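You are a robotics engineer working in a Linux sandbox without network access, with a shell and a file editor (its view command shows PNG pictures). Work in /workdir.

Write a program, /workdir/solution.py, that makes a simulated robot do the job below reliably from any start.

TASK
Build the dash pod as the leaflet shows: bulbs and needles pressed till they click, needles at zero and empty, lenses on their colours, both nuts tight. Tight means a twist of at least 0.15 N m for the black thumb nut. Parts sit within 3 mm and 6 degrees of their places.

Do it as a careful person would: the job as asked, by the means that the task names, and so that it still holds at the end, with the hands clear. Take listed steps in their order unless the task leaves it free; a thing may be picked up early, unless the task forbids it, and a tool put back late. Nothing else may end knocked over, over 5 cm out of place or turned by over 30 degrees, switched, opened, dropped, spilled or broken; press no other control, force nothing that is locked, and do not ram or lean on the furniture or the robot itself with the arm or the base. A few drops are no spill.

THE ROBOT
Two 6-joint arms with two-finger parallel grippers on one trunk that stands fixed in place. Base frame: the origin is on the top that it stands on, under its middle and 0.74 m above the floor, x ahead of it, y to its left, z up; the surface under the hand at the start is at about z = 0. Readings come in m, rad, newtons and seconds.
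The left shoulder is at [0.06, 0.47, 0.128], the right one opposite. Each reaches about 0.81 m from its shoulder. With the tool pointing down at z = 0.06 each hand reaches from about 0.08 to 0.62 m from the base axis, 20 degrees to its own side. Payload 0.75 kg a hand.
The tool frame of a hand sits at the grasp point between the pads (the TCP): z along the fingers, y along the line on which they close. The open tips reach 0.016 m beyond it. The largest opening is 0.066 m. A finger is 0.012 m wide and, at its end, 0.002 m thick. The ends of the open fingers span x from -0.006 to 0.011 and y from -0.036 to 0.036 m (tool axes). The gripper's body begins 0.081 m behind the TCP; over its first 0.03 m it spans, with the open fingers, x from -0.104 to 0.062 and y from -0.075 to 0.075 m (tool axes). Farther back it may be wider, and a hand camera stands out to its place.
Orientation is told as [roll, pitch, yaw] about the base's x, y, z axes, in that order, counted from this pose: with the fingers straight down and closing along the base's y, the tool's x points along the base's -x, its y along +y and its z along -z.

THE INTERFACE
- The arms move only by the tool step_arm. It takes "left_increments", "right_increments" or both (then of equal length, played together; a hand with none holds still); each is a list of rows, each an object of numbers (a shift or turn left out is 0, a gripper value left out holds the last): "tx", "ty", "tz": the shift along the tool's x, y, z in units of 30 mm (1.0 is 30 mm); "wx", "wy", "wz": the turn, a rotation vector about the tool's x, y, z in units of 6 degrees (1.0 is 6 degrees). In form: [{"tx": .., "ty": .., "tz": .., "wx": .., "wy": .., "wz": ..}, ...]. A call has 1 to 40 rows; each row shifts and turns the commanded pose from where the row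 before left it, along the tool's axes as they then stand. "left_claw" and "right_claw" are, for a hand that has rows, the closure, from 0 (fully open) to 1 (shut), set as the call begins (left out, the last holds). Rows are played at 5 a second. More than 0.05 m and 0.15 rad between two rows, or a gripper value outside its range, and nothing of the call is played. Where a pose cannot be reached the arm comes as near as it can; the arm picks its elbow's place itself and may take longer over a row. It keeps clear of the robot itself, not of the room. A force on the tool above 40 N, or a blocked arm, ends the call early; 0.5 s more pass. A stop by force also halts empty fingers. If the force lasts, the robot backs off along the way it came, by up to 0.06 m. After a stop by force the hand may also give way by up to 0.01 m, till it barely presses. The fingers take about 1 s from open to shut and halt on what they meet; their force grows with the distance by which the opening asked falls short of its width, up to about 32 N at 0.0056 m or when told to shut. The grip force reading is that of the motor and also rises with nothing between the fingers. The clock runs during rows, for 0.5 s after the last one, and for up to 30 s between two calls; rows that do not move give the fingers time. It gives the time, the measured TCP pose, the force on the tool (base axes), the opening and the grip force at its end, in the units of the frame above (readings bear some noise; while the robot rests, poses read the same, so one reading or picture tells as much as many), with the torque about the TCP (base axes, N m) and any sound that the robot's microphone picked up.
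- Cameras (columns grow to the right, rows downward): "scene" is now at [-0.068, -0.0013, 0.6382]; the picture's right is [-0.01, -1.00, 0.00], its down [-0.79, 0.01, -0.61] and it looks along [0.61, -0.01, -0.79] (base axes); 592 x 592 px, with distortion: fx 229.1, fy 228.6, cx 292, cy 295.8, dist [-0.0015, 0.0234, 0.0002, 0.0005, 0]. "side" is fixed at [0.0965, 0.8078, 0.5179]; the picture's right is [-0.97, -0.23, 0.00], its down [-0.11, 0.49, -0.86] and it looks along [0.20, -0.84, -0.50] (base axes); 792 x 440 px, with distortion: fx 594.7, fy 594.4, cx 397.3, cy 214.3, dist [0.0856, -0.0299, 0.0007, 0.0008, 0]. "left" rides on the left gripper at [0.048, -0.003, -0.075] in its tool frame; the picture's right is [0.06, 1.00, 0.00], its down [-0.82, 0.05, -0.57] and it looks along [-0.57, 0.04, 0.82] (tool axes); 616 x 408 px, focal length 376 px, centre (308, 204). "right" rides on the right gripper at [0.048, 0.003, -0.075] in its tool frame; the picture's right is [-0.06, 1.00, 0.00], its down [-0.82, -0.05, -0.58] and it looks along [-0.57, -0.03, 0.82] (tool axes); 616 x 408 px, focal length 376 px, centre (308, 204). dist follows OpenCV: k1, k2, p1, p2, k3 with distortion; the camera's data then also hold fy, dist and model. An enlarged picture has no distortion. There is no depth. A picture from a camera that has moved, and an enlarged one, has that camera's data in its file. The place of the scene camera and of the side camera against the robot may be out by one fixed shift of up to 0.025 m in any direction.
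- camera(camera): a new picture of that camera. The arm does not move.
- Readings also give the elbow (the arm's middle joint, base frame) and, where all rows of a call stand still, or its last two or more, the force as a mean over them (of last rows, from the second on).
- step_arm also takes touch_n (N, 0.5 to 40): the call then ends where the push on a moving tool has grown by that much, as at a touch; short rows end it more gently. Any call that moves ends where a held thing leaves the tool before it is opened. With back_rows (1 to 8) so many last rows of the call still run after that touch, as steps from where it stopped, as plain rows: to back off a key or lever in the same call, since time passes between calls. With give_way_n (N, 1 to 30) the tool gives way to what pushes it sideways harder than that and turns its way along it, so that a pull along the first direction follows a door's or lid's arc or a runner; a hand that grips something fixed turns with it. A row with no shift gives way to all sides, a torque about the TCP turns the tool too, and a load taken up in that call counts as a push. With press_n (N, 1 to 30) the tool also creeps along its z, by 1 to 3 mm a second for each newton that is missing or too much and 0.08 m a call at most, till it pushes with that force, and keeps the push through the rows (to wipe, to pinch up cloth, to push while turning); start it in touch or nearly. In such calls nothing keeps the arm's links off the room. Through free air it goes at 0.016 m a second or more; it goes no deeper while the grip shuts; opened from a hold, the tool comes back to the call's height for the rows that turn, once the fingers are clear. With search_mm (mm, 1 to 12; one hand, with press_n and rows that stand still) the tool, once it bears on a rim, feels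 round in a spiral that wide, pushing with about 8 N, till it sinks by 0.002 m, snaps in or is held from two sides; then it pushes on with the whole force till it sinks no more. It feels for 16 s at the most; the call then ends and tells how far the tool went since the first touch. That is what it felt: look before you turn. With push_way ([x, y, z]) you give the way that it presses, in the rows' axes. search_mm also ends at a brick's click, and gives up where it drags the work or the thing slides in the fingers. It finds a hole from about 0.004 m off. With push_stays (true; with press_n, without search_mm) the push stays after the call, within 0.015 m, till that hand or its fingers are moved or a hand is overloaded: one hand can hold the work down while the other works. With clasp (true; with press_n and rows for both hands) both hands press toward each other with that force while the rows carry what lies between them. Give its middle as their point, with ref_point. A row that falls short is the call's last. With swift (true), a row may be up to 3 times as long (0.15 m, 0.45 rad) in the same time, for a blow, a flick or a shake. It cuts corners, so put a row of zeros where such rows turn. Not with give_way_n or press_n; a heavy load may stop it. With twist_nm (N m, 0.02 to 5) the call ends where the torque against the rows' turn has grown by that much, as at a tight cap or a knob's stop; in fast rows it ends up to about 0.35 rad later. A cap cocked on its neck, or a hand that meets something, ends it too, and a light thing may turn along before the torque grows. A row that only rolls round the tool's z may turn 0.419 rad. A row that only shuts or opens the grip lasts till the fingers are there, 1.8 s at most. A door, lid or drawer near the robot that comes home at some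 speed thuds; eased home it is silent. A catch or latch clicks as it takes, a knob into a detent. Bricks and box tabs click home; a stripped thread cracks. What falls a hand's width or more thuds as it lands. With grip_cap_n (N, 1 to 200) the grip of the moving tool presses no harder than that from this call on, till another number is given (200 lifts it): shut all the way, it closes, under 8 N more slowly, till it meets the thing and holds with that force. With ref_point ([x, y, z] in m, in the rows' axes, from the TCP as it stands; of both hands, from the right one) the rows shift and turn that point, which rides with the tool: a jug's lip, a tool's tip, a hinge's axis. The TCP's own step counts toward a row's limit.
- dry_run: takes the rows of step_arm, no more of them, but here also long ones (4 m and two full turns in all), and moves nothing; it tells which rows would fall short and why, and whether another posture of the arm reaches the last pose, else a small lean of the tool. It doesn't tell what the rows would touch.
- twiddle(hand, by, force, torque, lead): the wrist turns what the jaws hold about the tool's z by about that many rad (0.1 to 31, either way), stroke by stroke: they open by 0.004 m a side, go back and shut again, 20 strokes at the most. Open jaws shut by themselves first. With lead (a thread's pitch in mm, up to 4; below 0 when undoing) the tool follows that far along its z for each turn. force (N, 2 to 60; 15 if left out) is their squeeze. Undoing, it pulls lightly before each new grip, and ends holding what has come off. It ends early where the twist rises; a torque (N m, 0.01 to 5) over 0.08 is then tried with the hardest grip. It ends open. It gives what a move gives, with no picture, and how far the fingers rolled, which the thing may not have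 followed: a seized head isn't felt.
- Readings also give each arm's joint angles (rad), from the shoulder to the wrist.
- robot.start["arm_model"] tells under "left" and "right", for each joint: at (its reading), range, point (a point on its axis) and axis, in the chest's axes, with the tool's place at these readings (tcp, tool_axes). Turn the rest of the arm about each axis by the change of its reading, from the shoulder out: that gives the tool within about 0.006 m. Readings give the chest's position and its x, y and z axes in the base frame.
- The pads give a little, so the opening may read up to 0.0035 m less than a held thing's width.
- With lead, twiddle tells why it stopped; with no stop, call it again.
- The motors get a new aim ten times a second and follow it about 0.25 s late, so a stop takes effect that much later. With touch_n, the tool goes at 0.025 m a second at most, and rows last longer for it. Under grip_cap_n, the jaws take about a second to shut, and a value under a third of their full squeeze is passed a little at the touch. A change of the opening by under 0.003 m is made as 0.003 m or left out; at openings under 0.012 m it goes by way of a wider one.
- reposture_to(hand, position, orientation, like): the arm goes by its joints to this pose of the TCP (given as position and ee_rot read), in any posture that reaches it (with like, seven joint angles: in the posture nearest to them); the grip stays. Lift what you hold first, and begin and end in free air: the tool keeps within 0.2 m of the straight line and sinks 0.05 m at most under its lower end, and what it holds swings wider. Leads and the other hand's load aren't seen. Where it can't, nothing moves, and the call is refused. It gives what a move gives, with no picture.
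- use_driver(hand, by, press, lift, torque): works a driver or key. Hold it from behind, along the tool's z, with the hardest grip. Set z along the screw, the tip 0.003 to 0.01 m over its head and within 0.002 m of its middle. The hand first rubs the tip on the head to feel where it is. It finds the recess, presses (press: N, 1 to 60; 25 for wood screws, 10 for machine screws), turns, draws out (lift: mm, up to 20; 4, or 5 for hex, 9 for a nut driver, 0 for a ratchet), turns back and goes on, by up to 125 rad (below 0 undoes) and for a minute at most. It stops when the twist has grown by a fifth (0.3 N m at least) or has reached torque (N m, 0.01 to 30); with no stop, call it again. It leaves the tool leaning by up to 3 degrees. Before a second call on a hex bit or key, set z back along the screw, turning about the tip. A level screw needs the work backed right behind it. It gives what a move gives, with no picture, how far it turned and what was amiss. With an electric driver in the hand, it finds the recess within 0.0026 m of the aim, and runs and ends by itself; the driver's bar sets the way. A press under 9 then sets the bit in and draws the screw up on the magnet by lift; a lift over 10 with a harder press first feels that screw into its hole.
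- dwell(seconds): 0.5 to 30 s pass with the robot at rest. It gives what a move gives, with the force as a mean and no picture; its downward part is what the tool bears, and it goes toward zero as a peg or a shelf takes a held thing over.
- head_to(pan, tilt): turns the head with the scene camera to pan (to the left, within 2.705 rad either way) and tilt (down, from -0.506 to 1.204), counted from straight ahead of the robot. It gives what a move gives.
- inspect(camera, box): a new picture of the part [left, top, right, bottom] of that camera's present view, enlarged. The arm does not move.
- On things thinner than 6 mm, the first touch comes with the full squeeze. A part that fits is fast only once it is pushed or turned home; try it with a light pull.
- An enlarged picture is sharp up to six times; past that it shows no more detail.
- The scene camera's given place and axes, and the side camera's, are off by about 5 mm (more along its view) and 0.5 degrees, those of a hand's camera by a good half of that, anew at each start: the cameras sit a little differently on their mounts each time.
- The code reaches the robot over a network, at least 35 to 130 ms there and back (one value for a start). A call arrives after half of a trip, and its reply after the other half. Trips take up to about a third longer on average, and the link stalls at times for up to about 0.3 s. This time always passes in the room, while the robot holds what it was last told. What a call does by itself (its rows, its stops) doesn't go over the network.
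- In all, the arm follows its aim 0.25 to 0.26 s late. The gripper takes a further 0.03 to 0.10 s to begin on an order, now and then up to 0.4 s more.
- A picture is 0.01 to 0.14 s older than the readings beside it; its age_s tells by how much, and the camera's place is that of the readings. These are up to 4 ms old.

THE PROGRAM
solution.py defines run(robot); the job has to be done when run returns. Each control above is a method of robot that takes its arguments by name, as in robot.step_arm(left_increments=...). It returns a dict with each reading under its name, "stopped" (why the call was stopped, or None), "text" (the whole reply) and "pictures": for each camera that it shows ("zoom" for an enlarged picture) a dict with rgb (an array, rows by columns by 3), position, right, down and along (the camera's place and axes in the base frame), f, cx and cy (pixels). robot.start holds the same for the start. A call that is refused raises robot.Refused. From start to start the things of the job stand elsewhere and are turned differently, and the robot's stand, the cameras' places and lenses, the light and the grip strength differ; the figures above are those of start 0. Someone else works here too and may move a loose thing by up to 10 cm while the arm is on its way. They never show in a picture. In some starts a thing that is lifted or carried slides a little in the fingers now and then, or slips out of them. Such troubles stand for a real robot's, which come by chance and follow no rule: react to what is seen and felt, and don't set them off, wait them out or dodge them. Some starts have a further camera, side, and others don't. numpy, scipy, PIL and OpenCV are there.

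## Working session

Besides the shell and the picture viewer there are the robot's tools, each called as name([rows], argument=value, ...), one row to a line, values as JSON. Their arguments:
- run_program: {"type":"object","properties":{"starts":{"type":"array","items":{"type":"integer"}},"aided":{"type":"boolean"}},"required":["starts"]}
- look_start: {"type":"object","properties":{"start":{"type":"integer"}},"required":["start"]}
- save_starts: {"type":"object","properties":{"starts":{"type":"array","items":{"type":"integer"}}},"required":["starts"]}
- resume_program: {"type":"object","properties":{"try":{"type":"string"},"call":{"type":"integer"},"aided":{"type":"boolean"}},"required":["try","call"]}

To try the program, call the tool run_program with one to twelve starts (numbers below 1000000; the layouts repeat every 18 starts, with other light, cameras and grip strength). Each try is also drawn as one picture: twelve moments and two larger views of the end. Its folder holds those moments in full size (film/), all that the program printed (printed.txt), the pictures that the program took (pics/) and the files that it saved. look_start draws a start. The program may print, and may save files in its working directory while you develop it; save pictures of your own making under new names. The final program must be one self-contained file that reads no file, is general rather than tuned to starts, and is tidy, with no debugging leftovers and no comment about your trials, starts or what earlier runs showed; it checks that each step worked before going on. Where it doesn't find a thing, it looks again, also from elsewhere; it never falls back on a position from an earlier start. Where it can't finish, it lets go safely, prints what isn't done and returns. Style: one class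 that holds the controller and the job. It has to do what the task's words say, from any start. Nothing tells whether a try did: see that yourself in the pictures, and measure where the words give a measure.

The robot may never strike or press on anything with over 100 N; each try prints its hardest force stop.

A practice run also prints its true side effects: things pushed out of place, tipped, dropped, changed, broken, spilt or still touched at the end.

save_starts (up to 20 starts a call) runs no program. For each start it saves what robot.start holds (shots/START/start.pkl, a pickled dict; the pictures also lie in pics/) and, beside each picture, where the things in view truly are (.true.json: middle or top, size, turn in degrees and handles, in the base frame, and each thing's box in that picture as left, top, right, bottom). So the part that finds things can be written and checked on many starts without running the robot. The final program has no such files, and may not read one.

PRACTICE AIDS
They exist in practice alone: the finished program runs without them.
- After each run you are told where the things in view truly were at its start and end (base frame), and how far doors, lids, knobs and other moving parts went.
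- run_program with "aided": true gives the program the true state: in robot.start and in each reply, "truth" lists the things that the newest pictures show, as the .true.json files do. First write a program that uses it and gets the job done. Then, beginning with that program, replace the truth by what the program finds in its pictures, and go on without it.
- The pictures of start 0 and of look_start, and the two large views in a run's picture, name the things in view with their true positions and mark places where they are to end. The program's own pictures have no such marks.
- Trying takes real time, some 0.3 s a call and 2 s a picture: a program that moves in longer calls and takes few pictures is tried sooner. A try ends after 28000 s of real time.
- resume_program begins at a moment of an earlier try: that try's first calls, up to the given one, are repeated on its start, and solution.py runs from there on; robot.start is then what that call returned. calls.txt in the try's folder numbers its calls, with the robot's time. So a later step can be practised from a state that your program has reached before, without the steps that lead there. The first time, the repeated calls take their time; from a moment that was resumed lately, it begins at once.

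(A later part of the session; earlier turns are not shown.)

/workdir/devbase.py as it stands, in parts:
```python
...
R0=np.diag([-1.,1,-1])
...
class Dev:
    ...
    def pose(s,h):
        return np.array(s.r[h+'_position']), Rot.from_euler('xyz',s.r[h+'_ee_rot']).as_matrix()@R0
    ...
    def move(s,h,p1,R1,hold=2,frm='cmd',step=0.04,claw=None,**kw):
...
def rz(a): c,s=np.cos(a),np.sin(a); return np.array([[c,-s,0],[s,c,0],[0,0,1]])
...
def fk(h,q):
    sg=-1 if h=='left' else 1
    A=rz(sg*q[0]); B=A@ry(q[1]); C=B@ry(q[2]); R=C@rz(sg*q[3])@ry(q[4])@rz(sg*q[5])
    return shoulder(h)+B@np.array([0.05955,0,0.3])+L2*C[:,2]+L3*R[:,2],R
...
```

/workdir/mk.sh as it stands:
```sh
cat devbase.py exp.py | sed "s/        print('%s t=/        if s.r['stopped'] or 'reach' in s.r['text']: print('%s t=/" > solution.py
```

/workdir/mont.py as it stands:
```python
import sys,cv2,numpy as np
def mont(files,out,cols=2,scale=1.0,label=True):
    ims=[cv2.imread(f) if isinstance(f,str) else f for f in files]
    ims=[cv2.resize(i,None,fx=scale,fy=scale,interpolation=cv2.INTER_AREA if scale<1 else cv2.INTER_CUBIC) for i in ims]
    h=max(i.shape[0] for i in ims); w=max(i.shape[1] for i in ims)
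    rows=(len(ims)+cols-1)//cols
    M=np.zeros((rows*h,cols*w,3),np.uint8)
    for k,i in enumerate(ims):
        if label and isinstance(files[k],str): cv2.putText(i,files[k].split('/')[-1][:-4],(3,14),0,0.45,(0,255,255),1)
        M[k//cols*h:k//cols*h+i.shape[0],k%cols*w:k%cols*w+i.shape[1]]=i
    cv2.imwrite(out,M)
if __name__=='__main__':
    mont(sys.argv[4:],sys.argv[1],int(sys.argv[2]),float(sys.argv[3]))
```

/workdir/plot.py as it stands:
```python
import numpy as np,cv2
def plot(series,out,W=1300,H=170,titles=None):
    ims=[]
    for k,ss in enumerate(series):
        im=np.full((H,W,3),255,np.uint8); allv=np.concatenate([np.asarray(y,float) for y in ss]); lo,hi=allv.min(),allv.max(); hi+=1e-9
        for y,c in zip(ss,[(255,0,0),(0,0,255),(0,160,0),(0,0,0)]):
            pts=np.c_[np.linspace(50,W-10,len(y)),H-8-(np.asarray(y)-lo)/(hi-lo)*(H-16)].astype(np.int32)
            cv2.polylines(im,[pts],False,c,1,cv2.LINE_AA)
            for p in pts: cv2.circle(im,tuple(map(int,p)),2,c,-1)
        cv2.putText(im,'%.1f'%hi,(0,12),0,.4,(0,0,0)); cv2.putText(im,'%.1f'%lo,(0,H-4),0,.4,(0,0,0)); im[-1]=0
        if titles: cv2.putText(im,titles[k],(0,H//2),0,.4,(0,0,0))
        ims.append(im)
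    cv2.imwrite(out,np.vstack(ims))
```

run_program(starts=[0])

```text
start 0: the program ran to its end; ended at 134 s after 108 calls; force stops 0; side effects: none; picture: runs/007_start0/film.png
truly, at the start (base frame, m): green lamp lens middle [0.337, 0.254, 0.027], turned -94.0 degrees; blue lamp lens middle [0.315, 0.15, 0.027], turned -90.0 degrees; red lamp lens middle [0.383, 0.328, 0.027], turned 93.0 degrees; orange lamp lens middle [0.315, 0.202, 0.027], turned -90.0 degrees; speedometer middle [0.41, 0.183, 0.027], turned -90.0 degrees; fuel gauge middle [0.457, 0.352, 0.023], turned -56.0 degrees; dash pod cover middle [0.411, -0.248, 0.034], turned -90.0 degrees; dash bulb middle [0.275, 0.292, 0.018], turned 176.0 degrees; dash bulb middle [0.196, 0.265, 0.012], turned 180.0 degrees; dash bulb middle [0.25, 0.215, 0.025], turned -90.0 degrees; dash bulb middle [0.223, 0.147, 0.018], turned 2.0 degrees; dash bulb middle [0.216, 0.093, 0.018], turned 51.0 degrees; long needle middle [0.236, -0.131, 0.017], turned 52.0 degrees; short needle middle [0.255, -0.231, 0.017], turned -90.0 degrees; black thumb nut middle [0.25, -0.285, 0.019], turned -90.0 degrees; black thumb nut middle [0.301, -0.282, 0.019], turned 83.0 degrees
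truly, at the end (base frame, m): green lamp lens middle [0.337, 0.254, 0.027], turned -94.0 degrees; blue lamp lens middle [0.315, 0.15, 0.027], turned -90.0 degrees; red lamp lens middle [0.383, 0.328, 0.027], turned 93.0 degrees; orange lamp lens middle [0.315, 0.202, 0.027], turned -90.0 degrees; speedometer middle [0.41, 0.183, 0.027], turned -90.0 degrees; fuel gauge middle [0.457, 0.352, 0.023], turned -56.0 degrees; dash pod cover middle [0.411, -0.248, 0.034], turned -90.0 degrees; dash bulb middle [0.275, 0.292, 0.018], turned 176.0 degrees; dash bulb middle [0.196, 0.265, 0.012], turned 180.0 degrees; dash bulb middle [0.25, 0.215, 0.025], turned -90.0 degrees; dash bulb middle [0.223, 0.147, 0.018], turned 2.0 degrees; dash bulb middle [0.216, 0.093, 0.018], turned 51.0 degrees; long needle middle [0.236, -0.131, 0.017], turned 52.0 degrees; short needle middle [0.255, -0.231, 0.017], turned -90.0 degrees; black thumb nut middle [0.25, -0.285, 0.019], turned -90.0 degrees; black thumb nut middle [0.301, -0.282, 0.019], turned 83.0 degrees
```

```bash
cd /workdir; python3 -c "
import pickle,numpy as np
from plot import plot
from devbase import *
M=pickle.load(open('runs/007_start0/mv.pkl','rb'))
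qc=np.array([m['qc'] for m in M]);qr=np.array([m['qr'] for m in M])
pc=np.array([fk('left',q)[0] for q in qc]);pr=np.array([fk('left',q)[0] for q in qr])
E=(pr-pc)@rz(-0.94)
plot([[(qc[:,j]-qr[:,j])*1e3] for j in range(6)]+[[E[:,j]*1e3] for j in range(3)],'tmp/a.png',H=120,titles='q0 q1 q2 q3 q4 q5 rad tan z'.split())
"
```

```text
(no output)
```

View /workdir/tmp/a.png

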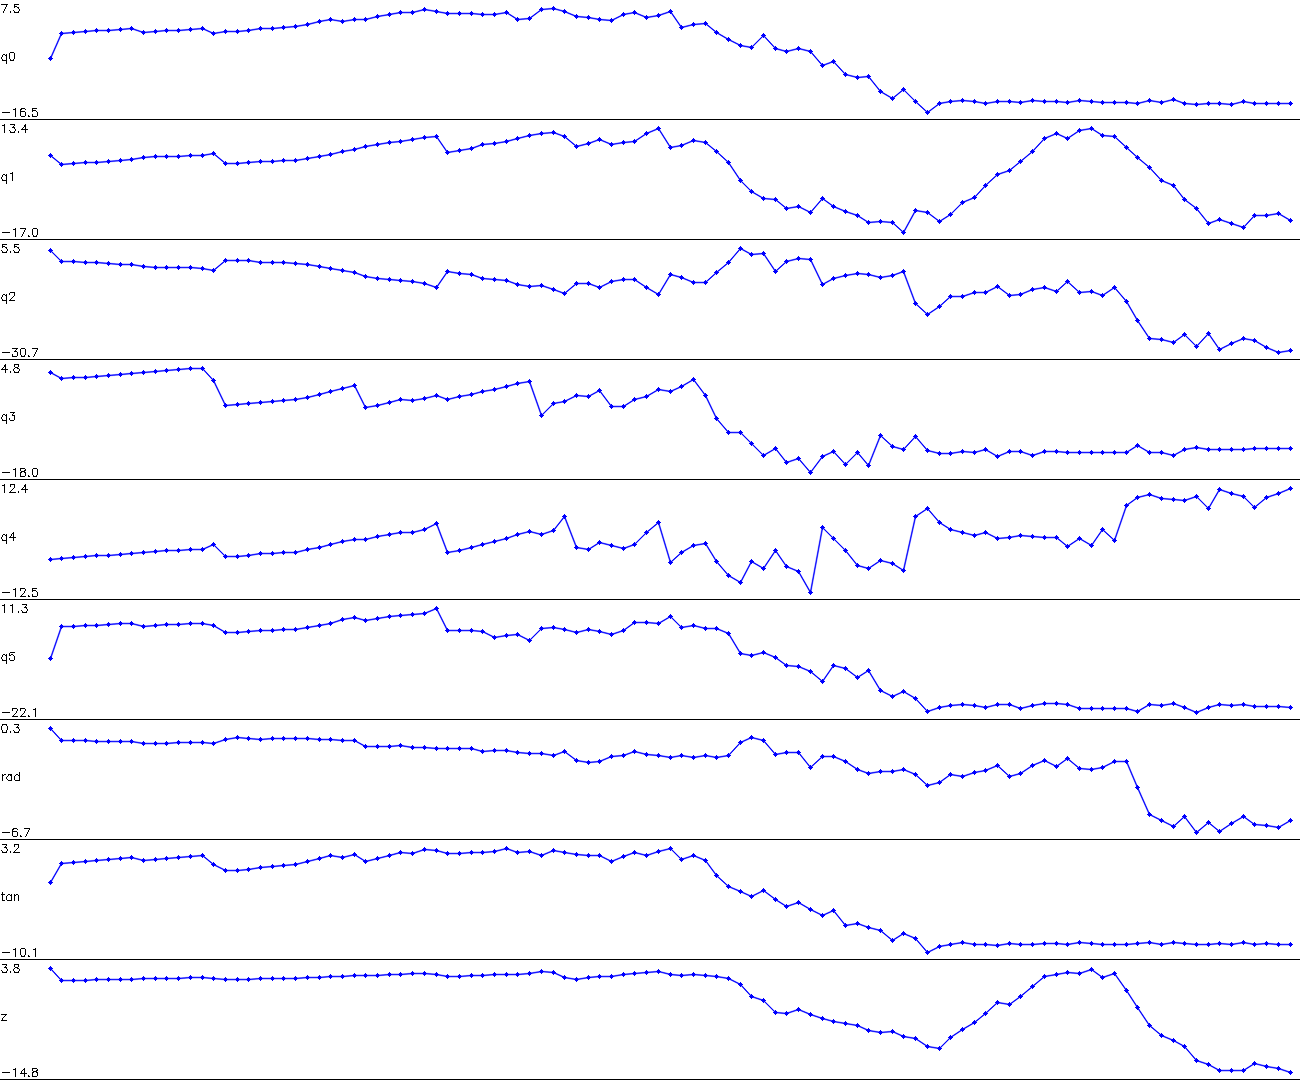

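```bash
cd /workdir; cat > exp.py <<'EOF'
def run(robot):
    d=Dev(robot); np.set_printoptions(precision=1,suppress=True,linewidth=250)
    d.move('right',np.array([0.25,-0.40,0.22]),R0)
    p0=np.array([0.50,0.44,0.15]); d.move('left',p0,R0,hold=2)
    d.move('left',p0+[0,0.01,0],R0,hold=2,step=0.001)
    def seq(tag,n,rows,ax=1):
        P=[d.pose('left')[0]];A=[d.r['left_ee_rot']]
        for i in range(n):
            d.r=robot.step_arm(left_increments=rows); P.append(d.pose('left')[0]);A.append(d.r['left_ee_rot'])
        P=np.array(P)*1e3; A=np.array(A)*1e3
        print(tag,'sum',P[-1]-P[0],A[-1]-A[0],'\n   ',np.diff(P[:,ax]) if ax<3 else np.diff(A[:,ax-3]))
    y=lambda mm:{'ty':mm/30}
    seq('A .3',25,[y(.3)]); seq('B .1',25,[y(.1)]); seq('C 1.6',4,[y(.04)]*40); seq('D 2.0',4,[y(.05)]*40)
    seq('E .3',20,[y(.3)]+[y(0)]*3); seq('F 2.0',8,[y(.2)]*10); seq('G 1.0',15,[y(1)]); seq('H -1',15,[y(-1)]); seq('I -.5',15,[y(-.5)])
    seq('Z -2',15,[{'tz':2/30}],2); seq('Z -.3',15,[{'tz':.3/30}],2)
    seq('X .5',25,[{'tx':.5/30}],0); seq('X -.5',25,[{'tx':-.5/30}],0)
    seq('wz 2',20,[{'wz':2e-3/np.radians(6)}],5); seq('wx 2',20,[{'wx':2e-3/np.radians(6)}],3)
EOF
sh mk.sh
```

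```text
(no output)
```

run_program(starts=[0])

```text
start 0: the program ran to its end; ended at 305 s after 254 calls; force stops 0; side effects: none; picture: runs/008_start0/film.png
truly, at the start (base frame, m): green lamp lens middle [0.337, 0.254, 0.027], turned -94.0 degrees; blue lamp lens middle [0.315, 0.15, 0.027], turned -90.0 degrees; red lamp lens middle [0.383, 0.328, 0.027], turned 93.0 degrees; orange lamp lens middle [0.315, 0.202, 0.027], turned -90.0 degrees; speedometer middle [0.41, 0.183, 0.027], turned -90.0 degrees; fuel gauge middle [0.457, 0.352, 0.023], turned -56.0 degrees; dash pod cover middle [0.411, -0.248, 0.034], turned -90.0 degrees; dash bulb middle [0.275, 0.292, 0.018], turned 176.0 degrees; dash bulb middle [0.196, 0.265, 0.012], turned 180.0 degrees; dash bulb middle [0.25, 0.215, 0.025], turned -90.0 degrees; dash bulb middle [0.223, 0.147, 0.018], turned 2.0 degrees; dash bulb middle [0.216, 0.093, 0.018], turned 51.0 degrees; long needle middle [0.236, -0.131, 0.017], turned 52.0 degrees; short needle middle [0.255, -0.231, 0.017], turned -90.0 degrees; black thumb nut middle [0.25, -0.285, 0.019], turned -90.0 degrees; black thumb nut middle [0.301, -0.282, 0.019], turned 83.0 degrees
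truly, at the end (base frame, m): green lamp lens middle [0.337, 0.254, 0.027], turned -94.0 degrees; blue lamp lens middle [0.315, 0.15, 0.027], turned -90.0 degrees; red lamp lens middle [0.383, 0.328, 0.027], turned 93.0 degrees; orange lamp lens middle [0.315, 0.202, 0.027], turned -90.0 degrees; speedometer middle [0.41, 0.183, 0.027], turned -90.0 degrees; fuel gauge middle [0.457, 0.352, 0.023], turned -56.0 degrees; dash pod cover middle [0.411, -0.248, 0.034], turned -90.0 degrees; dash bulb middle [0.275, 0.292, 0.018], turned 176.0 degrees; dash bulb middle [0.196, 0.265, 0.012], turned 180.0 degrees; dash bulb middle [0.25, 0.215, 0.025], turned -90.0 degrees; dash bulb middle [0.223, 0.147, 0.018], turned 2.0 degrees; dash bulb middle [0.216, 0.093, 0.018], turned 51.0 degrees; long needle middle [0.236, -0.131, 0.017], turned 52.0 degrees; short needle middle [0.255, -0.231, 0.017], turned -90.0 degrees; black thumb nut middle [0.25, -0.285, 0.019], turned -90.0 degrees; black thumb nut middle [0.301, -0.282, 0.019], turned 83.0 degrees
A .3 sum [ 0.8  7.4 -0.2] [ 0. -3.  0.] 
    [0.4 0.1 0.5 0.3 0.  0.6 0.  0.  0.4 0.4 0.4 0.3 0.  0.  0.  0.5 0.3 0.5 0.5 0.  0.5 0.2 0.7 0.1 0.7]
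B .1 sum [-0.1  2.6  0.2] [0. 0. 0.] 
    [0.  0.7 0.  0.  0.  0.  0.  0.  0.  0.6 0.  0.  0.6 0.  0.  0.  0.  0.  0.  0.  0.  0.  0.7 0.  0. ]
C 1.6 sum [0.1 0.  0. ] [0. 0. 0.] 
    [0. 0. 0. 0.]
D 2.0 sum [ 0.5 15.6 -0.1] [-2. -2.  0.] 
    [3.4 4.3 3.8 4.1]
E .3 sum [ 0.1  6.2 -0.1] [0. 0. 0.] 
    [0.  0.4 0.3 0.  1.3 0.3 0.  0.  0.  0.2 0.8 0.  0.  1.1 0.  0.2 0.  0.  1.6 0. ]
F 2.0 sum [ 0.2 14.9 -0.4] [0. 0. 0.] 
    [1.6 2.2 1.6 1.7 1.9 3.1 1.2 1.6]
G 1.0 sum [-1.3 15.5  0. ] [-1. -2.  0.] 
    [2.1 0.4 1.8 0.4 0.7 1.6 1.3 0.1 1.1 1.1 1.4 1.  1.  1.3 0.2]
H -1 sum [  1.3 -12.    0.1] [2. 2. 0.] 
    [ 0.   0.  -0.3 -0.5 -1.7 -0.6 -0.8 -1.9 -0.6 -1.6 -0.4 -1.7 -0.3 -1.4 -0.2]
I -.5 sum [ 0.  -7.8  0. ] [0. 0. 0.] 
    [-0.2 -1.3  0.  -0.2 -0.3 -1.5  0.  -0.4 -1.5  0.  -0.4 -0.7 -0.5 -0.5 -0.3]
Z -2 sum [  0.6  -1.4 -26.7] [ 0. -5.  0.] 
    [ 0.  -0.3 -2.4 -2.2 -1.5 -1.2 -2.  -2.4 -2.3 -2.8 -2.  -1.3 -2.  -2.5 -1.8]
Z -.3 sum [ 0.  -0.1 -4.8] [ 0. -2.  0.] 
    [-0.3 -0.2  0.   0.  -0.4 -0.8  0.   0.  -0.3 -0.8 -0.8  0.   0.  -1.2  0. ]
X .5 sum [-12.   -0.5 -10.3] [-2. 26.  0.] 
    [-0.2 -0.1  0.   0.  -1.3  0.  -1.1 -0.3  0.  -0.7 -0.8 -0.7 -0.7 -1.   0.  -1.   0.  -0.8 -1.1  0.   0.  -0.9 -1.1 -0.2  0. ]
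X -.5 sum [10.1  0.7  7.4] [  2. -21.   0.] 
    [0.  0.  0.  0.  0.  0.  0.  0.8 0.  1.7 0.8 0.  0.8 0.  1.2 0.  1.  0.  0.  1.2 0.  1.  0.  1.5 0.1]
wz 2 sum [ 0.1 -1.4 -0.3] [ -7.   0. -35.] 
    [ 0.  0.  0. -9.  0.  0.  0. -8.  0.  0.  0.  0. -9.  0.  0.  0.  0. -9.  0.  0.]
wx 2 sum [ 0.5 -0.5  0.3] [-35.   4.  -4.] 
    [ 0.  0.  0. -7.  0.  0.  0.  0. -8.  0.  1.  0. -6.  0. -7.  0.  0.  0. -8.  0.]
```

```bash
cd /workdir; cat runs/008_start0/printed.txt
```

```text
A .3 sum [ 0.8  7.4 -0.2] [ 0. -3.  0.] 
    [0.4 0.1 0.5 0.3 0.  0.6 0.  0.  0.4 0.4 0.4 0.3 0.  0.  0.  0.5 0.3 0.5 0.5 0.  0.5 0.2 0.7 0.1 0.7]
B .1 sum [-0.1  2.6  0.2] [0. 0. 0.] 
    [0.  0.7 0.  0.  0.  0.  0.  0.  0.  0.6 0.  0.  0.6 0.  0.  0.  0.  0.  0.  0.  0.  0.  0.7 0.  0. ]
C 1.6 sum [0.1 0.  0. ] [0. 0. 0.] 
    [0. 0. 0. 0.]
D 2.0 sum [ 0.5 15.6 -0.1] [-2. -2.  0.] 
    [3.4 4.3 3.8 4.1]
E .3 sum [ 0.1  6.2 -0.1] [0. 0. 0.] 
    [0.  0.4 0.3 0.  1.3 0.3 0.  0.  0.  0.2 0.8 0.  0.  1.1 0.  0.2 0.  0.  1.6 0. ]
F 2.0 sum [ 0.2 14.9 -0.4] [0. 0. 0.] 
    [1.6 2.2 1.6 1.7 1.9 3.1 1.2 1.6]
G 1.0 sum [-1.3 15.5  0. ] [-1. -2.  0.] 
    [2.1 0.4 1.8 0.4 0.7 1.6 1.3 0.1 1.1 1.1 1.4 1.  1.  1.3 0.2]
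H -1 sum [  1.3 -12.    0.1] [2. 2. 0.] 
    [ 0.   0.  -0.3 -0.5 -1.7 -0.6 -0.8 -1.9 -0.6 -1.6 -0.4 -1.7 -0.3 -1.4 -0.2]
I -.5 sum [ 0.  -7.8  0. ] [0. 0. 0.] 
    [-0.2 -1.3  0.  -0.2 -0.3 -1.5  0.  -0.4 -1.5  0.  -0.4 -0.7 -0.5 -0.5 -0.3]
Z -2 sum [  0.6  -1.4 -26.7] [ 0. -5.  0.] 
    [ 0.  -0.3 -2.4 -2.2 -1.5 -1.2 -2.  -2.4 -2.3 -2.8 -2.  -1.3 -2.  -2.5 -1.8]
Z -.3 sum [ 0.  -0.1 -4.8] [ 0. -2.  0.] 
    [-0.3 -0.2  0.   0.  -0.4 -0.8  0.   0.  -0.3 -0.8 -0.8  0.   0.  -1.2  0. ]
X .5 sum [-12.   -0.5 -10.3] [-2. 26.  0.] 
    [-0.2 -0.1  0.   0.  -1.3  0.  -1.1 -0.3  0.  -0.7 -0.8 -0.7 -0.7 -1.   0.  -1.   0.  -0.8 -1.1  0.   0.  -0.9 -1.1 -0.2  0. ]
X -.5 sum [10.1  0.7  7.4] [  2. -21.   0.] 
    [0.  0.  0.  0.  0.  0.  0.  0.8 0.  1.7 0.8 0.  0.8 0.  1.2 0.  1.  0.  0.  1.2 0.  1.  0.  1.5 0.1]
wz 2 sum [ 0.1 -1.4 -0.3] [ -7.   0. -35.] 
    [ 0.  0.  0. -9.  0.  0.  0. -8.  0.  0.  0.  0. -9.  0.  0.  0.  0. -9.  0.  0.]
wx 2 sum [ 0.5 -0.5  0.3] [-35.   4.  -4.] 
    [ 0.  0.  0. -7.  0.  0.  0.  0. -8.  0.  1.  0. -6.  0. -7.  0.  0.  0. -8.  0.]
```

```bash
cd /workdir
python3 -c "
import pickle,numpy as np,cv2
from mont import mont
L=pickle.load(open('runs/005_start7/log.pkl','rb'))
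Z=[e for e in L if e['tag']=='zoom']
mont([e['pic']['rgb'][:,:,::-1].copy() for e in Z[:12]],'tmp/a.png',3,0.95)
"
```

```text
(no output)
```

View /workdir/tmp/a.png

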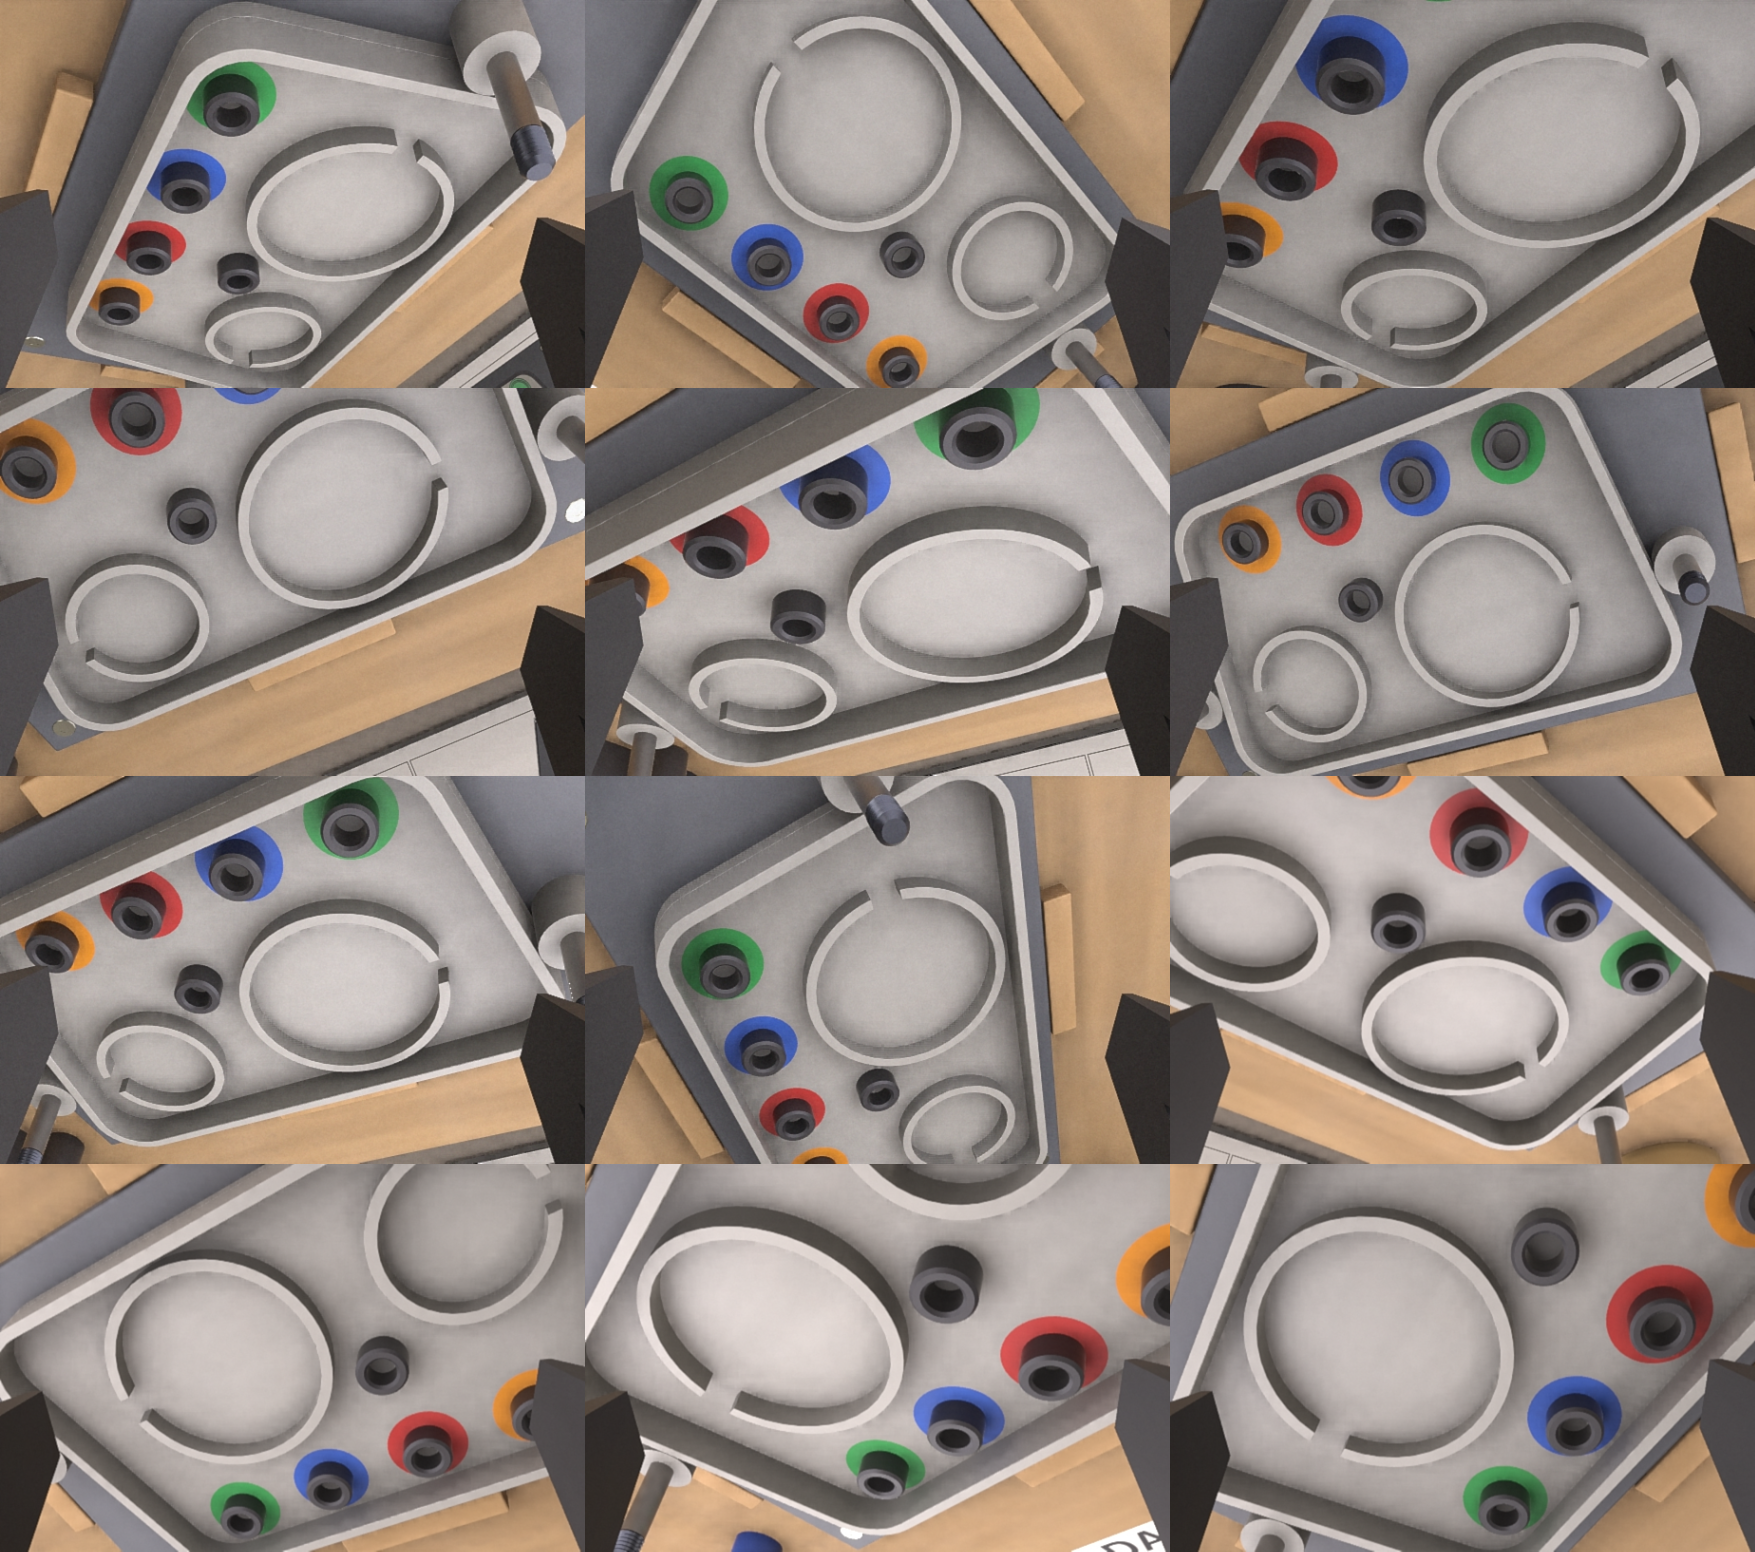

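```bash
cd /workdir; cat > vt.py <<'EOF'
import numpy as np,cv2,json,pickle
from scipy.spatial.transform import Rotation as Rot
class Cam:
    def __init__(s,P,rgb=None):
        s.p=np.array(P['position'],float); s.R=Rot.from_matrix(np.array([P['right'],P['down'],P['along']]).T).as_matrix(); s.f=P['f']; s.c=np.array([P['cx'],P['cy']]); s.rgb=P['rgb'] if rgb is None else rgb
    def proj(s,X):
        d=(np.asarray(X)-s.p)@s.R; return s.c+s.f*d[...,:2]/d[...,2:]
    def ray(s,u):
        u=np.asarray(u,float); d=np.concatenate([(u-s.c)/s.f,np.ones(u.shape[:-1]+(1,))],-1)@s.R.T; return d/np.linalg.norm(d,axis=-1,keepdims=True)
    def at(s,u,z):
        d=s.ray(u); return s.p+d*((z-s.p[2])/d[...,2:])
def loadpic(f): return Cam(json.load(open(f[:-4]+'.json')),cv2.imread(f)[:,:,::-1].copy())
EOF
python3 -c "
from vt import *
np.set_printoptions(precision=1,suppress=True)
A=loadpic('runs/003_start0/pics/011_zoom.png');B=loadpic('runs/003_start0/pics/012_zoom.png');C=loadpic('runs/003_start0/pics/013_zoom.png')
from scipy.optimize import least_squares
obs=[(B,(1244-792,253),(.315,.15,.043)),(B,(1144-792,252),(.315,.202,.043)),(B,(1054-792,216),(.337,.254,.043)),(B,(943-792,145),(.383,.328,.043)),(C,(344,889-592),(.301,-.282,.026)),(C,(377,982-592),(.25,-.285,.026))]
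p0=A.p.copy();R0=A.R.copy()
def f(x):
    for c in (A,B,C): c.p=p0+x[:3]; c.R=Rot.from_rotvec(x[3:]).as_matrix()@R0
    return np.r_[np.concatenate([c.proj(X)-u for c,u,X in obs]),x[3:]/0.005,x[:3]/0.02]
r=least_squares(f,np.zeros(6));print(r.x*1e3,f(r.x))
def sh(n,c,u,z): print(n,c.at(u,z)*1e3)
for n,u,z in [('board fl',(819-792,472),.012),('board bl',(996-792,35),.012),('h1',(933-792,387),.02),('h5',(1257-792,389),.02),('rack fl',(901-792,411),.02),('rack br',(1287-792,367),.02)]: sh(n,B,u,z)
for n,u,z in [('board fr',(547,1073-592),.012),('board br',(387,632-592),.012)]: sh(n,C,u,z)
for n,u,z in [('plate fl',(70,316),.016),('plate fr',(507,317),.016),('plate bl',(100,107),.016),('plate br',(487,109),.016),('dot fl',(90,296),.016),('dot fr',(487,299),.016),('dot bl',(114,119),.016),('g',(191,255),.02),('b',(256,255),.02),('r',(320,256),.02),('o',(386,256),.02),('s5',(321,196),.028),('sg',(191,246),.028),('speedo',(243,169),.028),('sp l',(183,169),.028),('fuel',(381,159),.028),('fu l',(339,159),.028),('post l',(115,161),.036),('post r',(466,163),.036),('wall f',(290,272),.036),('wall b',(290,103),.036),('wall l1',(131,125),.036),('wall l2',(143,240),.036),('label fl',(161,458),.012),('label br',(409,424),.012),('cleat f',(229,335),.018),('cleat f',(347,317),.018),('cleat b',(241,93),.018),('cleat l',(60,243),.018),('cleat l',(87,167),.018)]: sh(n,A,u,z)
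"
```

```text
[ -7.  -20.2  -4.1  -1.    0.8   2.9] [ 0.3 -0.3 -0.4  0.3  0.4 -0.  -0.3  0.1  0.1  0.5 -0.1 -0.5 -0.2  0.2
  0.6 -0.3 -1.  -0.2]
board fl [211.7 341.6  12. ]
board bl [491.2 340.5  12. ]
h1 [251.7 297.5  20. ]
h5 [251.3 136.7  20. ]
rack fl [239.  308.9  20. ]
rack br [263.2 123.7  20. ]
board fr [ 210.5 -359.5   12. ]
board br [ 490.6 -361.    12. ]
plate fl [294.2 104.2  16. ]
plate fr [ 294.7 -122.7   16. ]
plate bl [432.2 103.9  16. ]
plate br [ 431.8 -124.4   16. ]
dot fl [306.   95.2  16. ]
dot fr [ 305.2 -113.2   16. ]
dot bl [423.3  94.8  16. ]
g [328.7  43.3  20. ]
b [328.9   8.6  20. ]
r [328.4 -25.6  20. ]
o [328.6 -60.9  20. ]
s5 [361.4 -26.2  28. ]
sg [329.2  42.9  28. ]
speedo [379.2  17.2  28. ]
sp l [379.1  50.5  28. ]
fuel [386.5 -59.9  28. ]
fu l [386.3 -36.3  28. ]
post l [378.5  87.5  36. ]
post r [ 378.1 -106.1   36. ]
wall f [308.7 -10.   36. ]
wall b [419.8  -8.5  36. ]
wall l1 [403.5  81.1  36. ]
wall l2 [327.6  67.5  36. ]
label fl [220.   51.4  12. ]
label br [237.9 -69.3  12. ]
cleat f [282.6  21.   18. ]
cleat f [293.2 -39.6  18. ]
cleat b [441.6  21.   18. ]
cleat l [337.2 114.8  18. ]
cleat l [387.4 106.1  18. ]
```

```bash
cd /workdir; cat > podfit.py <<'EOF'
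from vt import *
import sys
from scipy.optimize import least_squares
from scipy import ndimage as ndi
np.set_printoptions(precision=2,suppress=True,linewidth=200)
PAR=dict(bx=140,by=350,pz=18,px0=-55,px1=81,py=113,fz=21,sx=-22,sy1=52,sy2=17.3,dr=12.5,sz=28,sr=7,si=4,s5x=11,s5y=-16,
 gx=29,gy=27,gz=28,go=33.5,gi=30.5,fx=36,fy=-50,fo=23.5,fi=20.5,wz=36,wx0=-42,wx1=70,wy0=76,wy1=94,wr=14,wt=3,
 ox=28,oy=97,oz=36,orr=8.5,dx0=-45,dx1=72,dy=104,dz=18.5,drr=4,rz=23,rx0=-112,rx1=-88,ry0=132,ry1=318,hr=4,lx0=-130,lx1=-112,ly=60,
 cz=18,cf0=-68,cb1=92,cy=30,cs1=125,cx0=-13,cx1=37)
def circle(x,y,z,r,pol,n,a0=0,a1=360):
    a=np.radians(a0+(a1-a0)*(np.arange(n)+.5)/n); c,s=np.cos(a),np.sin(a)
    return np.c_[x+r*c,y+r*s,z+0*a,-s,c,0*a,pol+0*a]
def line(A,B,pol,n,t0=0.04,t1=0.96):
    A=np.array(A,float);B=np.array(B,float);t=np.linspace(t0,t1,n)[:,None]; d=(B-A)/np.linalg.norm(B-A)
    return np.c_[A+(B-A)*t,np.tile(d,(n,1)),np.full(n,pol)]
def rect(x0,x1,y0,y1,z,pol,nx,ny):
    V=[(x0,y0,z),(x1,y0,z),(x1,y1,z),(x0,y1,z)]
    return np.vstack([line(V[i],V[(i+1)%4],pol,(nx,ny)[i%2]) for i in range(4)])
def rtrap(x0,x1,y0,y1,r,inset,z,pol):
    # corner centres; y0,y1 are the centres' |y|+r
    C=np.array([(x0+r,-(y0-r)),(x1-r,-(y1-r)),(x1-r,y1-r),(x0+r,y0-r)]); out=[]; rr=r-inset
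    ang=[np.arctan2(*(C[(i+1)%4]-C[i])[::-1])-np.pi/2 for i in range(4)]
    for i in range(4):
        n=np.array([np.cos(ang[i]),np.sin(ang[i])]); j=(i+1)%4
        out.append(line(np.r_[C[i]+rr*n,z],np.r_[C[j]+rr*n,z],pol,(16,26)[i%2]))
        a0=np.degrees(ang[i]); out.append(circle(*C[j],z,rr,pol,6,a0,a0+(np.degrees(ang[j])-a0)%360))
    return np.vstack(out)
def model(P):
    class p: pass
    p.__dict__; p=type('p',(),P); E={}
    S=[(p.sx,p.sy1),(p.sx,p.sy2),(p.sx,-p.sy2),(p.sx,-p.sy1)]
    E['disc']=np.vstack([circle(x,y,p.fz,p.dr,0,24) for x,y in S])
    S.append((p.s5x,p.s5y))
    E['sock']=np.vstack([circle(x,y,p.sz,p.sr,0,16) for x,y in S])
    E['sockin']=np.vstack([circle(x,y,p.sz-0.5,p.si,-1,12) for x,y in S])
    E['ring']=np.vstack([circle(p.gx,p.gy,p.gz,p.go,1,40,100,440),circle(p.gx,p.gy,p.gz,p.gi,-1,40,100,440),circle(p.fx,p.fy,p.gz,p.fo,1,30,-75,255),circle(p.fx,p.fy,p.gz,p.fi,-1,30,-75,255)])
    E['wall']=np.vstack([rtrap(p.wx0,p.wx1,p.wy0,p.wy1,p.wr,0,p.wz,1),rtrap(p.wx0,p.wx1,p.wy0,p.wy1,p.wr,p.wt,p.wz,-1)])
    E['post']=np.vstack([circle(p.ox,s*p.oy,p.oz,p.orr,1,16) for s in(1,-1)])
    E['dot']=np.vstack([circle(x,s*p.dy,p.dz,p.drr,1,10) for s in(1,-1) for x in(p.dx0,p.dx1)])
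    E['plate']=rect(p.px0,p.px1,-p.py,p.py,p.pz,0,20,30)
    E['board']=rect(-p.bx,p.bx,-p.by,p.by,12,1,25,60)
    E['hole']=np.vstack([circle(-100,145+40*i,p.rz,p.hr,-1,10) for i in range(5)])
    E['rack']=rect(p.rx0,p.rx1,p.ry0,p.ry1,p.rz,1,4,20)
    E['label']=rect(p.lx0,p.lx1,-p.ly,p.ly,12.2,1,4,16)
    M=np.vstack(list(E.values())); M[:,:3]*=1e-3
    return M,np.concatenate([[k]*len(v) for k,v in E.items()])
def heightmap(P):
    p=type('p',(),P); X,Y=np.meshgrid(np.arange(-200,200,.5),np.arange(-400,400,.5),indexing='ij'); H=np.zeros(X.shape,np.float32)
    def put(m,z): H[m]=np.maximum(H[m],z)
    box=lambda x0,x1,y0,y1:(X>x0)&(X<x1)&(Y>y0)&(Y<y1)
    put(box(-p.bx,p.bx,-p.by,p.by),12);put(box(p.px0,p.px1,-p.py,p.py),p.pz);put(box(p.rx0,p.rx1,p.ry0,p.ry1),p.rz)
    put(box(p.cf0,p.cb1,-p.cy,p.cy),p.cz);put(box(p.cx0,p.cx1,-p.cs1,p.cs1),p.cz)
    def poly(ins):
        m=np.zeros(X.shape,np.uint8); V=rtrap(p.wx0,p.wx1,p.wy0,p.wy1,p.wr,ins,0,0)
        cv2.fillPoly(m,[np.c_[(V[:,1]+400)*2,(V[:,0]+200)*2].round().astype(np.int32)],1); return m>0
    put(poly(0),p.fz); put(poly(0)&~poly(p.wt),p.wz)
    D=lambda x,y:np.hypot(X-x,Y-y)
    for x,y in [(p.sx,p.sy1),(p.sx,p.sy2),(p.sx,-p.sy2),(p.sx,-p.sy1),(p.s5x,p.s5y)]: d=D(x,y); put((d<p.sr)&(d>p.si+.7),p.sz)
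    d=D(p.gx,p.gy);put((d<p.go)&(d>p.gi),p.gz);d=D(p.fx,p.fy);put((d<p.fo)&(d>p.fi),p.gz)
    for s in(1,-1): d=D(p.ox,s*p.oy); put(d<p.orr,p.oz); put(d<4.5,75)
    return H*1e-3
def visible(H,X,c):
    d=c-X; d=d/d[:,2:]; t=np.r_[np.arange(0.0012,0.02,0.0006),np.arange(0.02,0.064,0.002)]
    Q=X[:,None]+d[:,None]*t[:,None]; i=np.clip(((Q[...,0]+.2)*2000).round().astype(int),0,799); j=np.clip(((Q[...,1]+.4)*2000).round().astype(int),0,1599)
    return (H[i,j]<Q[...,2]-0.0002).all(1)
def sample(img,U): return cv2.remap(img,U[...,0].astype(np.float32),U[...,1].astype(np.float32),cv2.INTER_LINEAR,borderMode=cv2.BORDER_REPLICATE)
def normals(c,M):
    u=c.proj(M[:,:3]); t=c.proj(M[:,:3]+M[:,3:6]*1e-4)-u; t/=np.linalg.norm(t,axis=1)[:,None]+1e-12
    return u,np.c_[t[:,1],-t[:,0]]   # points to the inside (left of the tangent seen from above)
def usable(c,M,H):
    u=c.proj(M[:,:3]); h,w=c.rgb.shape[:2]
    ok=((M[:,:3]-c.p)@c.R[:,2]>0.03)&(u[:,0]>5)&(u[:,0]<w-6)&(u[:,1]>5)&(u[:,1]<h-6)
    if c.mask is not None: ok[ok]=c.mask[u[ok,1].astype(int),u[ok,0].astype(int)]==0
    ok[ok]=visible(H,M[ok,:3],c.p); return ok
def measure(c,M,rng):
    u,n=normals(c,M); s=np.arange(-rng-1.5,rng+1.6,.5); t=np.c_[-n[:,1],n[:,0]]
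    pr=sum(sample(c.img,u[:,None]+n[:,None]*s[:,None]+k*t[:,None]) for k in(-1,0,1))/3
    g=pr[:,2:]-pr[:,:-2]; s=s[1:-1]; mag=np.sqrt((g*g).mean(2)); sg=np.sign(g.sum(2))
    mag=np.where((M[:,6:7]*sg)<0,0,mag)
    pk=(mag[:,1:-1]>=mag[:,:-2])&(mag[:,1:-1]>mag[:,2:]); sc=pk*np.minimum(mag[:,1:-1],12)*np.exp(-.5*(s[1:-1]/(rng*.8))**2)
    k=sc.argmax(1)+1; i=np.arange(len(k)); a,b,cc=mag[i,k-1],mag[i,k],mag[i,k+1]
    off=s[k]+.5*np.clip(.5*(a-cc)/(a-2*b+cc-1e-9),-1,1)
    return u+n*off[:,None],n,np.clip((b-2.5)/8,0,1)*(sc.max(1)>0)
def posejac(c,X,n):
    d=(X-c.p)@c.R; g=np.c_[n*c.f/d[:,2:],-(n*d[:,:2]).sum(1)*c.f/d[:,2]**2]@c.R.T
    return np.c_[-g,-np.cross(X-c.p,g)],g
def refine(c,M,H,rngs=(6,4,3,2,2)):
    for rng in rngs:
        ok=usable(c,M,H); m=M[ok]
        if len(m)<30: return 0,9
        v,n,w0=measure(c,m,rng)
        for it in range(4):
            r=((v-c.proj(m[:,:3]))*n).sum(1); w=w0/(1+(r/(rng*.25))**2)**2
            J,_=posejac(c,m[:,:3],n); x=np.linalg.solve(J.T@(J*w[:,None])+np.diag([3e4]*3+[3e2]*3),J.T@(w*r))
            c.p=c.p+x[:3]; c.R=Rot.from_rotvec(x[3:]).as_matrix()@c.R
    c.obs=(np.where(ok)[0],v,n,w0)
    return ok.sum(),(w0*(np.abs(r)<.7)).sum()/ok.sum()
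def coarse(c,M,H,span=48):
    m=M[usable(c,M,H)]; u,n=normals(c,m); k=0.5
    g=cv2.GaussianBlur(cv2.resize(c.img,None,fx=k,fy=k,interpolation=cv2.INTER_AREA).mean(2),(0,0),.7)
    gx=cv2.Sobel(g,cv2.CV_32F,1,0)/8;gy=cv2.Sobel(g,cv2.CV_32F,0,1)/8; mg=np.hypot(gx,gy)+4; gx/=mg;gy/=mg
    if c.mask is not None: mm=cv2.resize(c.mask,g.shape[::-1])>0; gx[mm]=0;gy[mm]=0
    sp=int(span*k); pad=sp+40; gx=np.pad(gx,pad);gy=np.pad(gy,pad); best=(-1,)
    Wx=np.lib.stride_tricks.sliding_window_view(gx,(2*sp+1,)*2);Wy=np.lib.stride_tricks.sliding_window_view(gy,(2*sp+1,)*2)
    u0=u.mean(0); sel=m[:,6]!=0; u=u[sel][::2];n=(n*m[:,6:7])[sel][::2].astype(np.float32)
    for a in np.radians(np.arange(-6,7,1.5)):
      for sc in(.94,.97,1,1.03,1.06):
        A=sc*np.array([[np.cos(a),-np.sin(a)],[np.sin(a),np.cos(a)]]); q=(((u-u0)@A.T+u0+.5)*k-.5).round().astype(int)+pad-sp
        q=np.clip(q,0,[Wx.shape[1]-1,Wx.shape[0]-1])
        S=np.tensordot(n[:,0],Wx[q[:,1],q[:,0]],1)+np.tensordot(n[:,1],Wy[q[:,1],q[:,0]],1)
        i,j=np.unravel_index(S.argmax(),S.shape)
        if S[i,j]>best[0]: best=(S[i,j],A,np.array([j-sp,i-sp])/k)
    u=c.proj(m[:,:3]); v=(u-u0)@best[1].T+u0+best[2]
    for it in range(5):
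        r=v-c.proj(m[:,:3]); J=np.vstack([posejac(c,m[:,:3],np.tile(e,(len(m),1)))[0] for e in np.eye(2)])
        x=np.linalg.solve(J.T@J+np.diag([3e7]*3+[3e5]*3),J.T@r.T.ravel()); c.p=c.p+x[:3]; c.R=Rot.from_rotvec(x[3:]).as_matrix()@c.R
def draw(c,M,H,sc=2):
    im=cv2.resize(c.rgb[:,:,::-1],None,fx=sc,fy=sc,interpolation=cv2.INTER_CUBIC)
    for u in c.proj(M[usable(c,M,H),:3]): cv2.circle(im,tuple((((u+.5)*sc-.5)*16).astype(int).tolist()),16,(0,0,255),-1,cv2.LINE_AA,4)
    return im
def load(run,org):
    L=pickle.load(open(run+'/log.pkl','rb')); C=[]; masks={}
    for h in('left','right'):
        st=np.array([e['pic']['rgb'].max(2) for e in L if e['cam']==h and e['box'] is None])
        if len(st): masks[h]=cv2.dilate((np.percentile(st,85,axis=0)<115).astype(np.uint8),np.ones((11,11)))
    for e in L:
        if e['cam']=='scene' and e['box'] is None: continue
        c=Cam(e['pic']); c.e=e; c.p=c.p-org; c.p0=c.p.copy(); c.R0=c.R.copy(); c.img=cv2.GaussianBlur(c.rgb.astype(np.float32),(0,0),.7); c.mask=masks.get(e['cam'])
        if c.mask is not None and e['box'] is not None:
            k=375.8/c.f; c.mask=cv2.warpAffine(c.mask,np.array([[k,0,308-k*c.c[0]],[0,k,204-k*c.c[1]]]),(616,408),flags=cv2.WARP_INVERSE_MAP|cv2.INTER_NEAREST)
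        C.append(c)
    return C
if __name__=='__main__':
    C=load('runs/005_start7',np.array([.35,-.01,0])); M,N=model(PAR);H=heightmap(PAR); ims=[]
    for c in [c for c in C if c.e['tag']=='full'][::8]:
        coarse(c,M,H); print(refine(c,M,H),(c.p-c.p0)*1e3,np.degrees(Rot.from_matrix(c.R@c.R0.T).as_rotvec())); ims.append(draw(c,M,H,1.3))
    from mont import mont; mont(ims,'tmp/a.png',2)
EOF
time python3 podfit.py
```

```text
(np.int64(589), np.float64(0.2672037794958351)) [ 0.15 -0.29  0.82] [ 1.05 -2.06 -1.24]
(np.int64(524), np.float64(0.3693370964690929)) [-1.34 -1.12 -4.35] [ 1.63 -3.79 -2.  ]
(np.int64(587), np.float64(0.3925401209972583)) [-0.34 -0.28 -5.74] [ 0.95 -2.76 -1.96]
(np.int64(617), np.float64(0.26825767282149005)) [ 0.59 -1.39  1.28] [-0.27 -1.09  4.97]
(np.int64(677), np.float64(0.23092998465195716)) [ 5.3   3.64 -1.93] [-1.29 -2.69  4.72]
(np.int64(592), np.float64(0.35220803441228093)) [-1.31  2.25 -0.01] [-1.67 -0.83  5.3 ]
real	0m2.788s
user	0m2.388s
sys	0m0.698s
```

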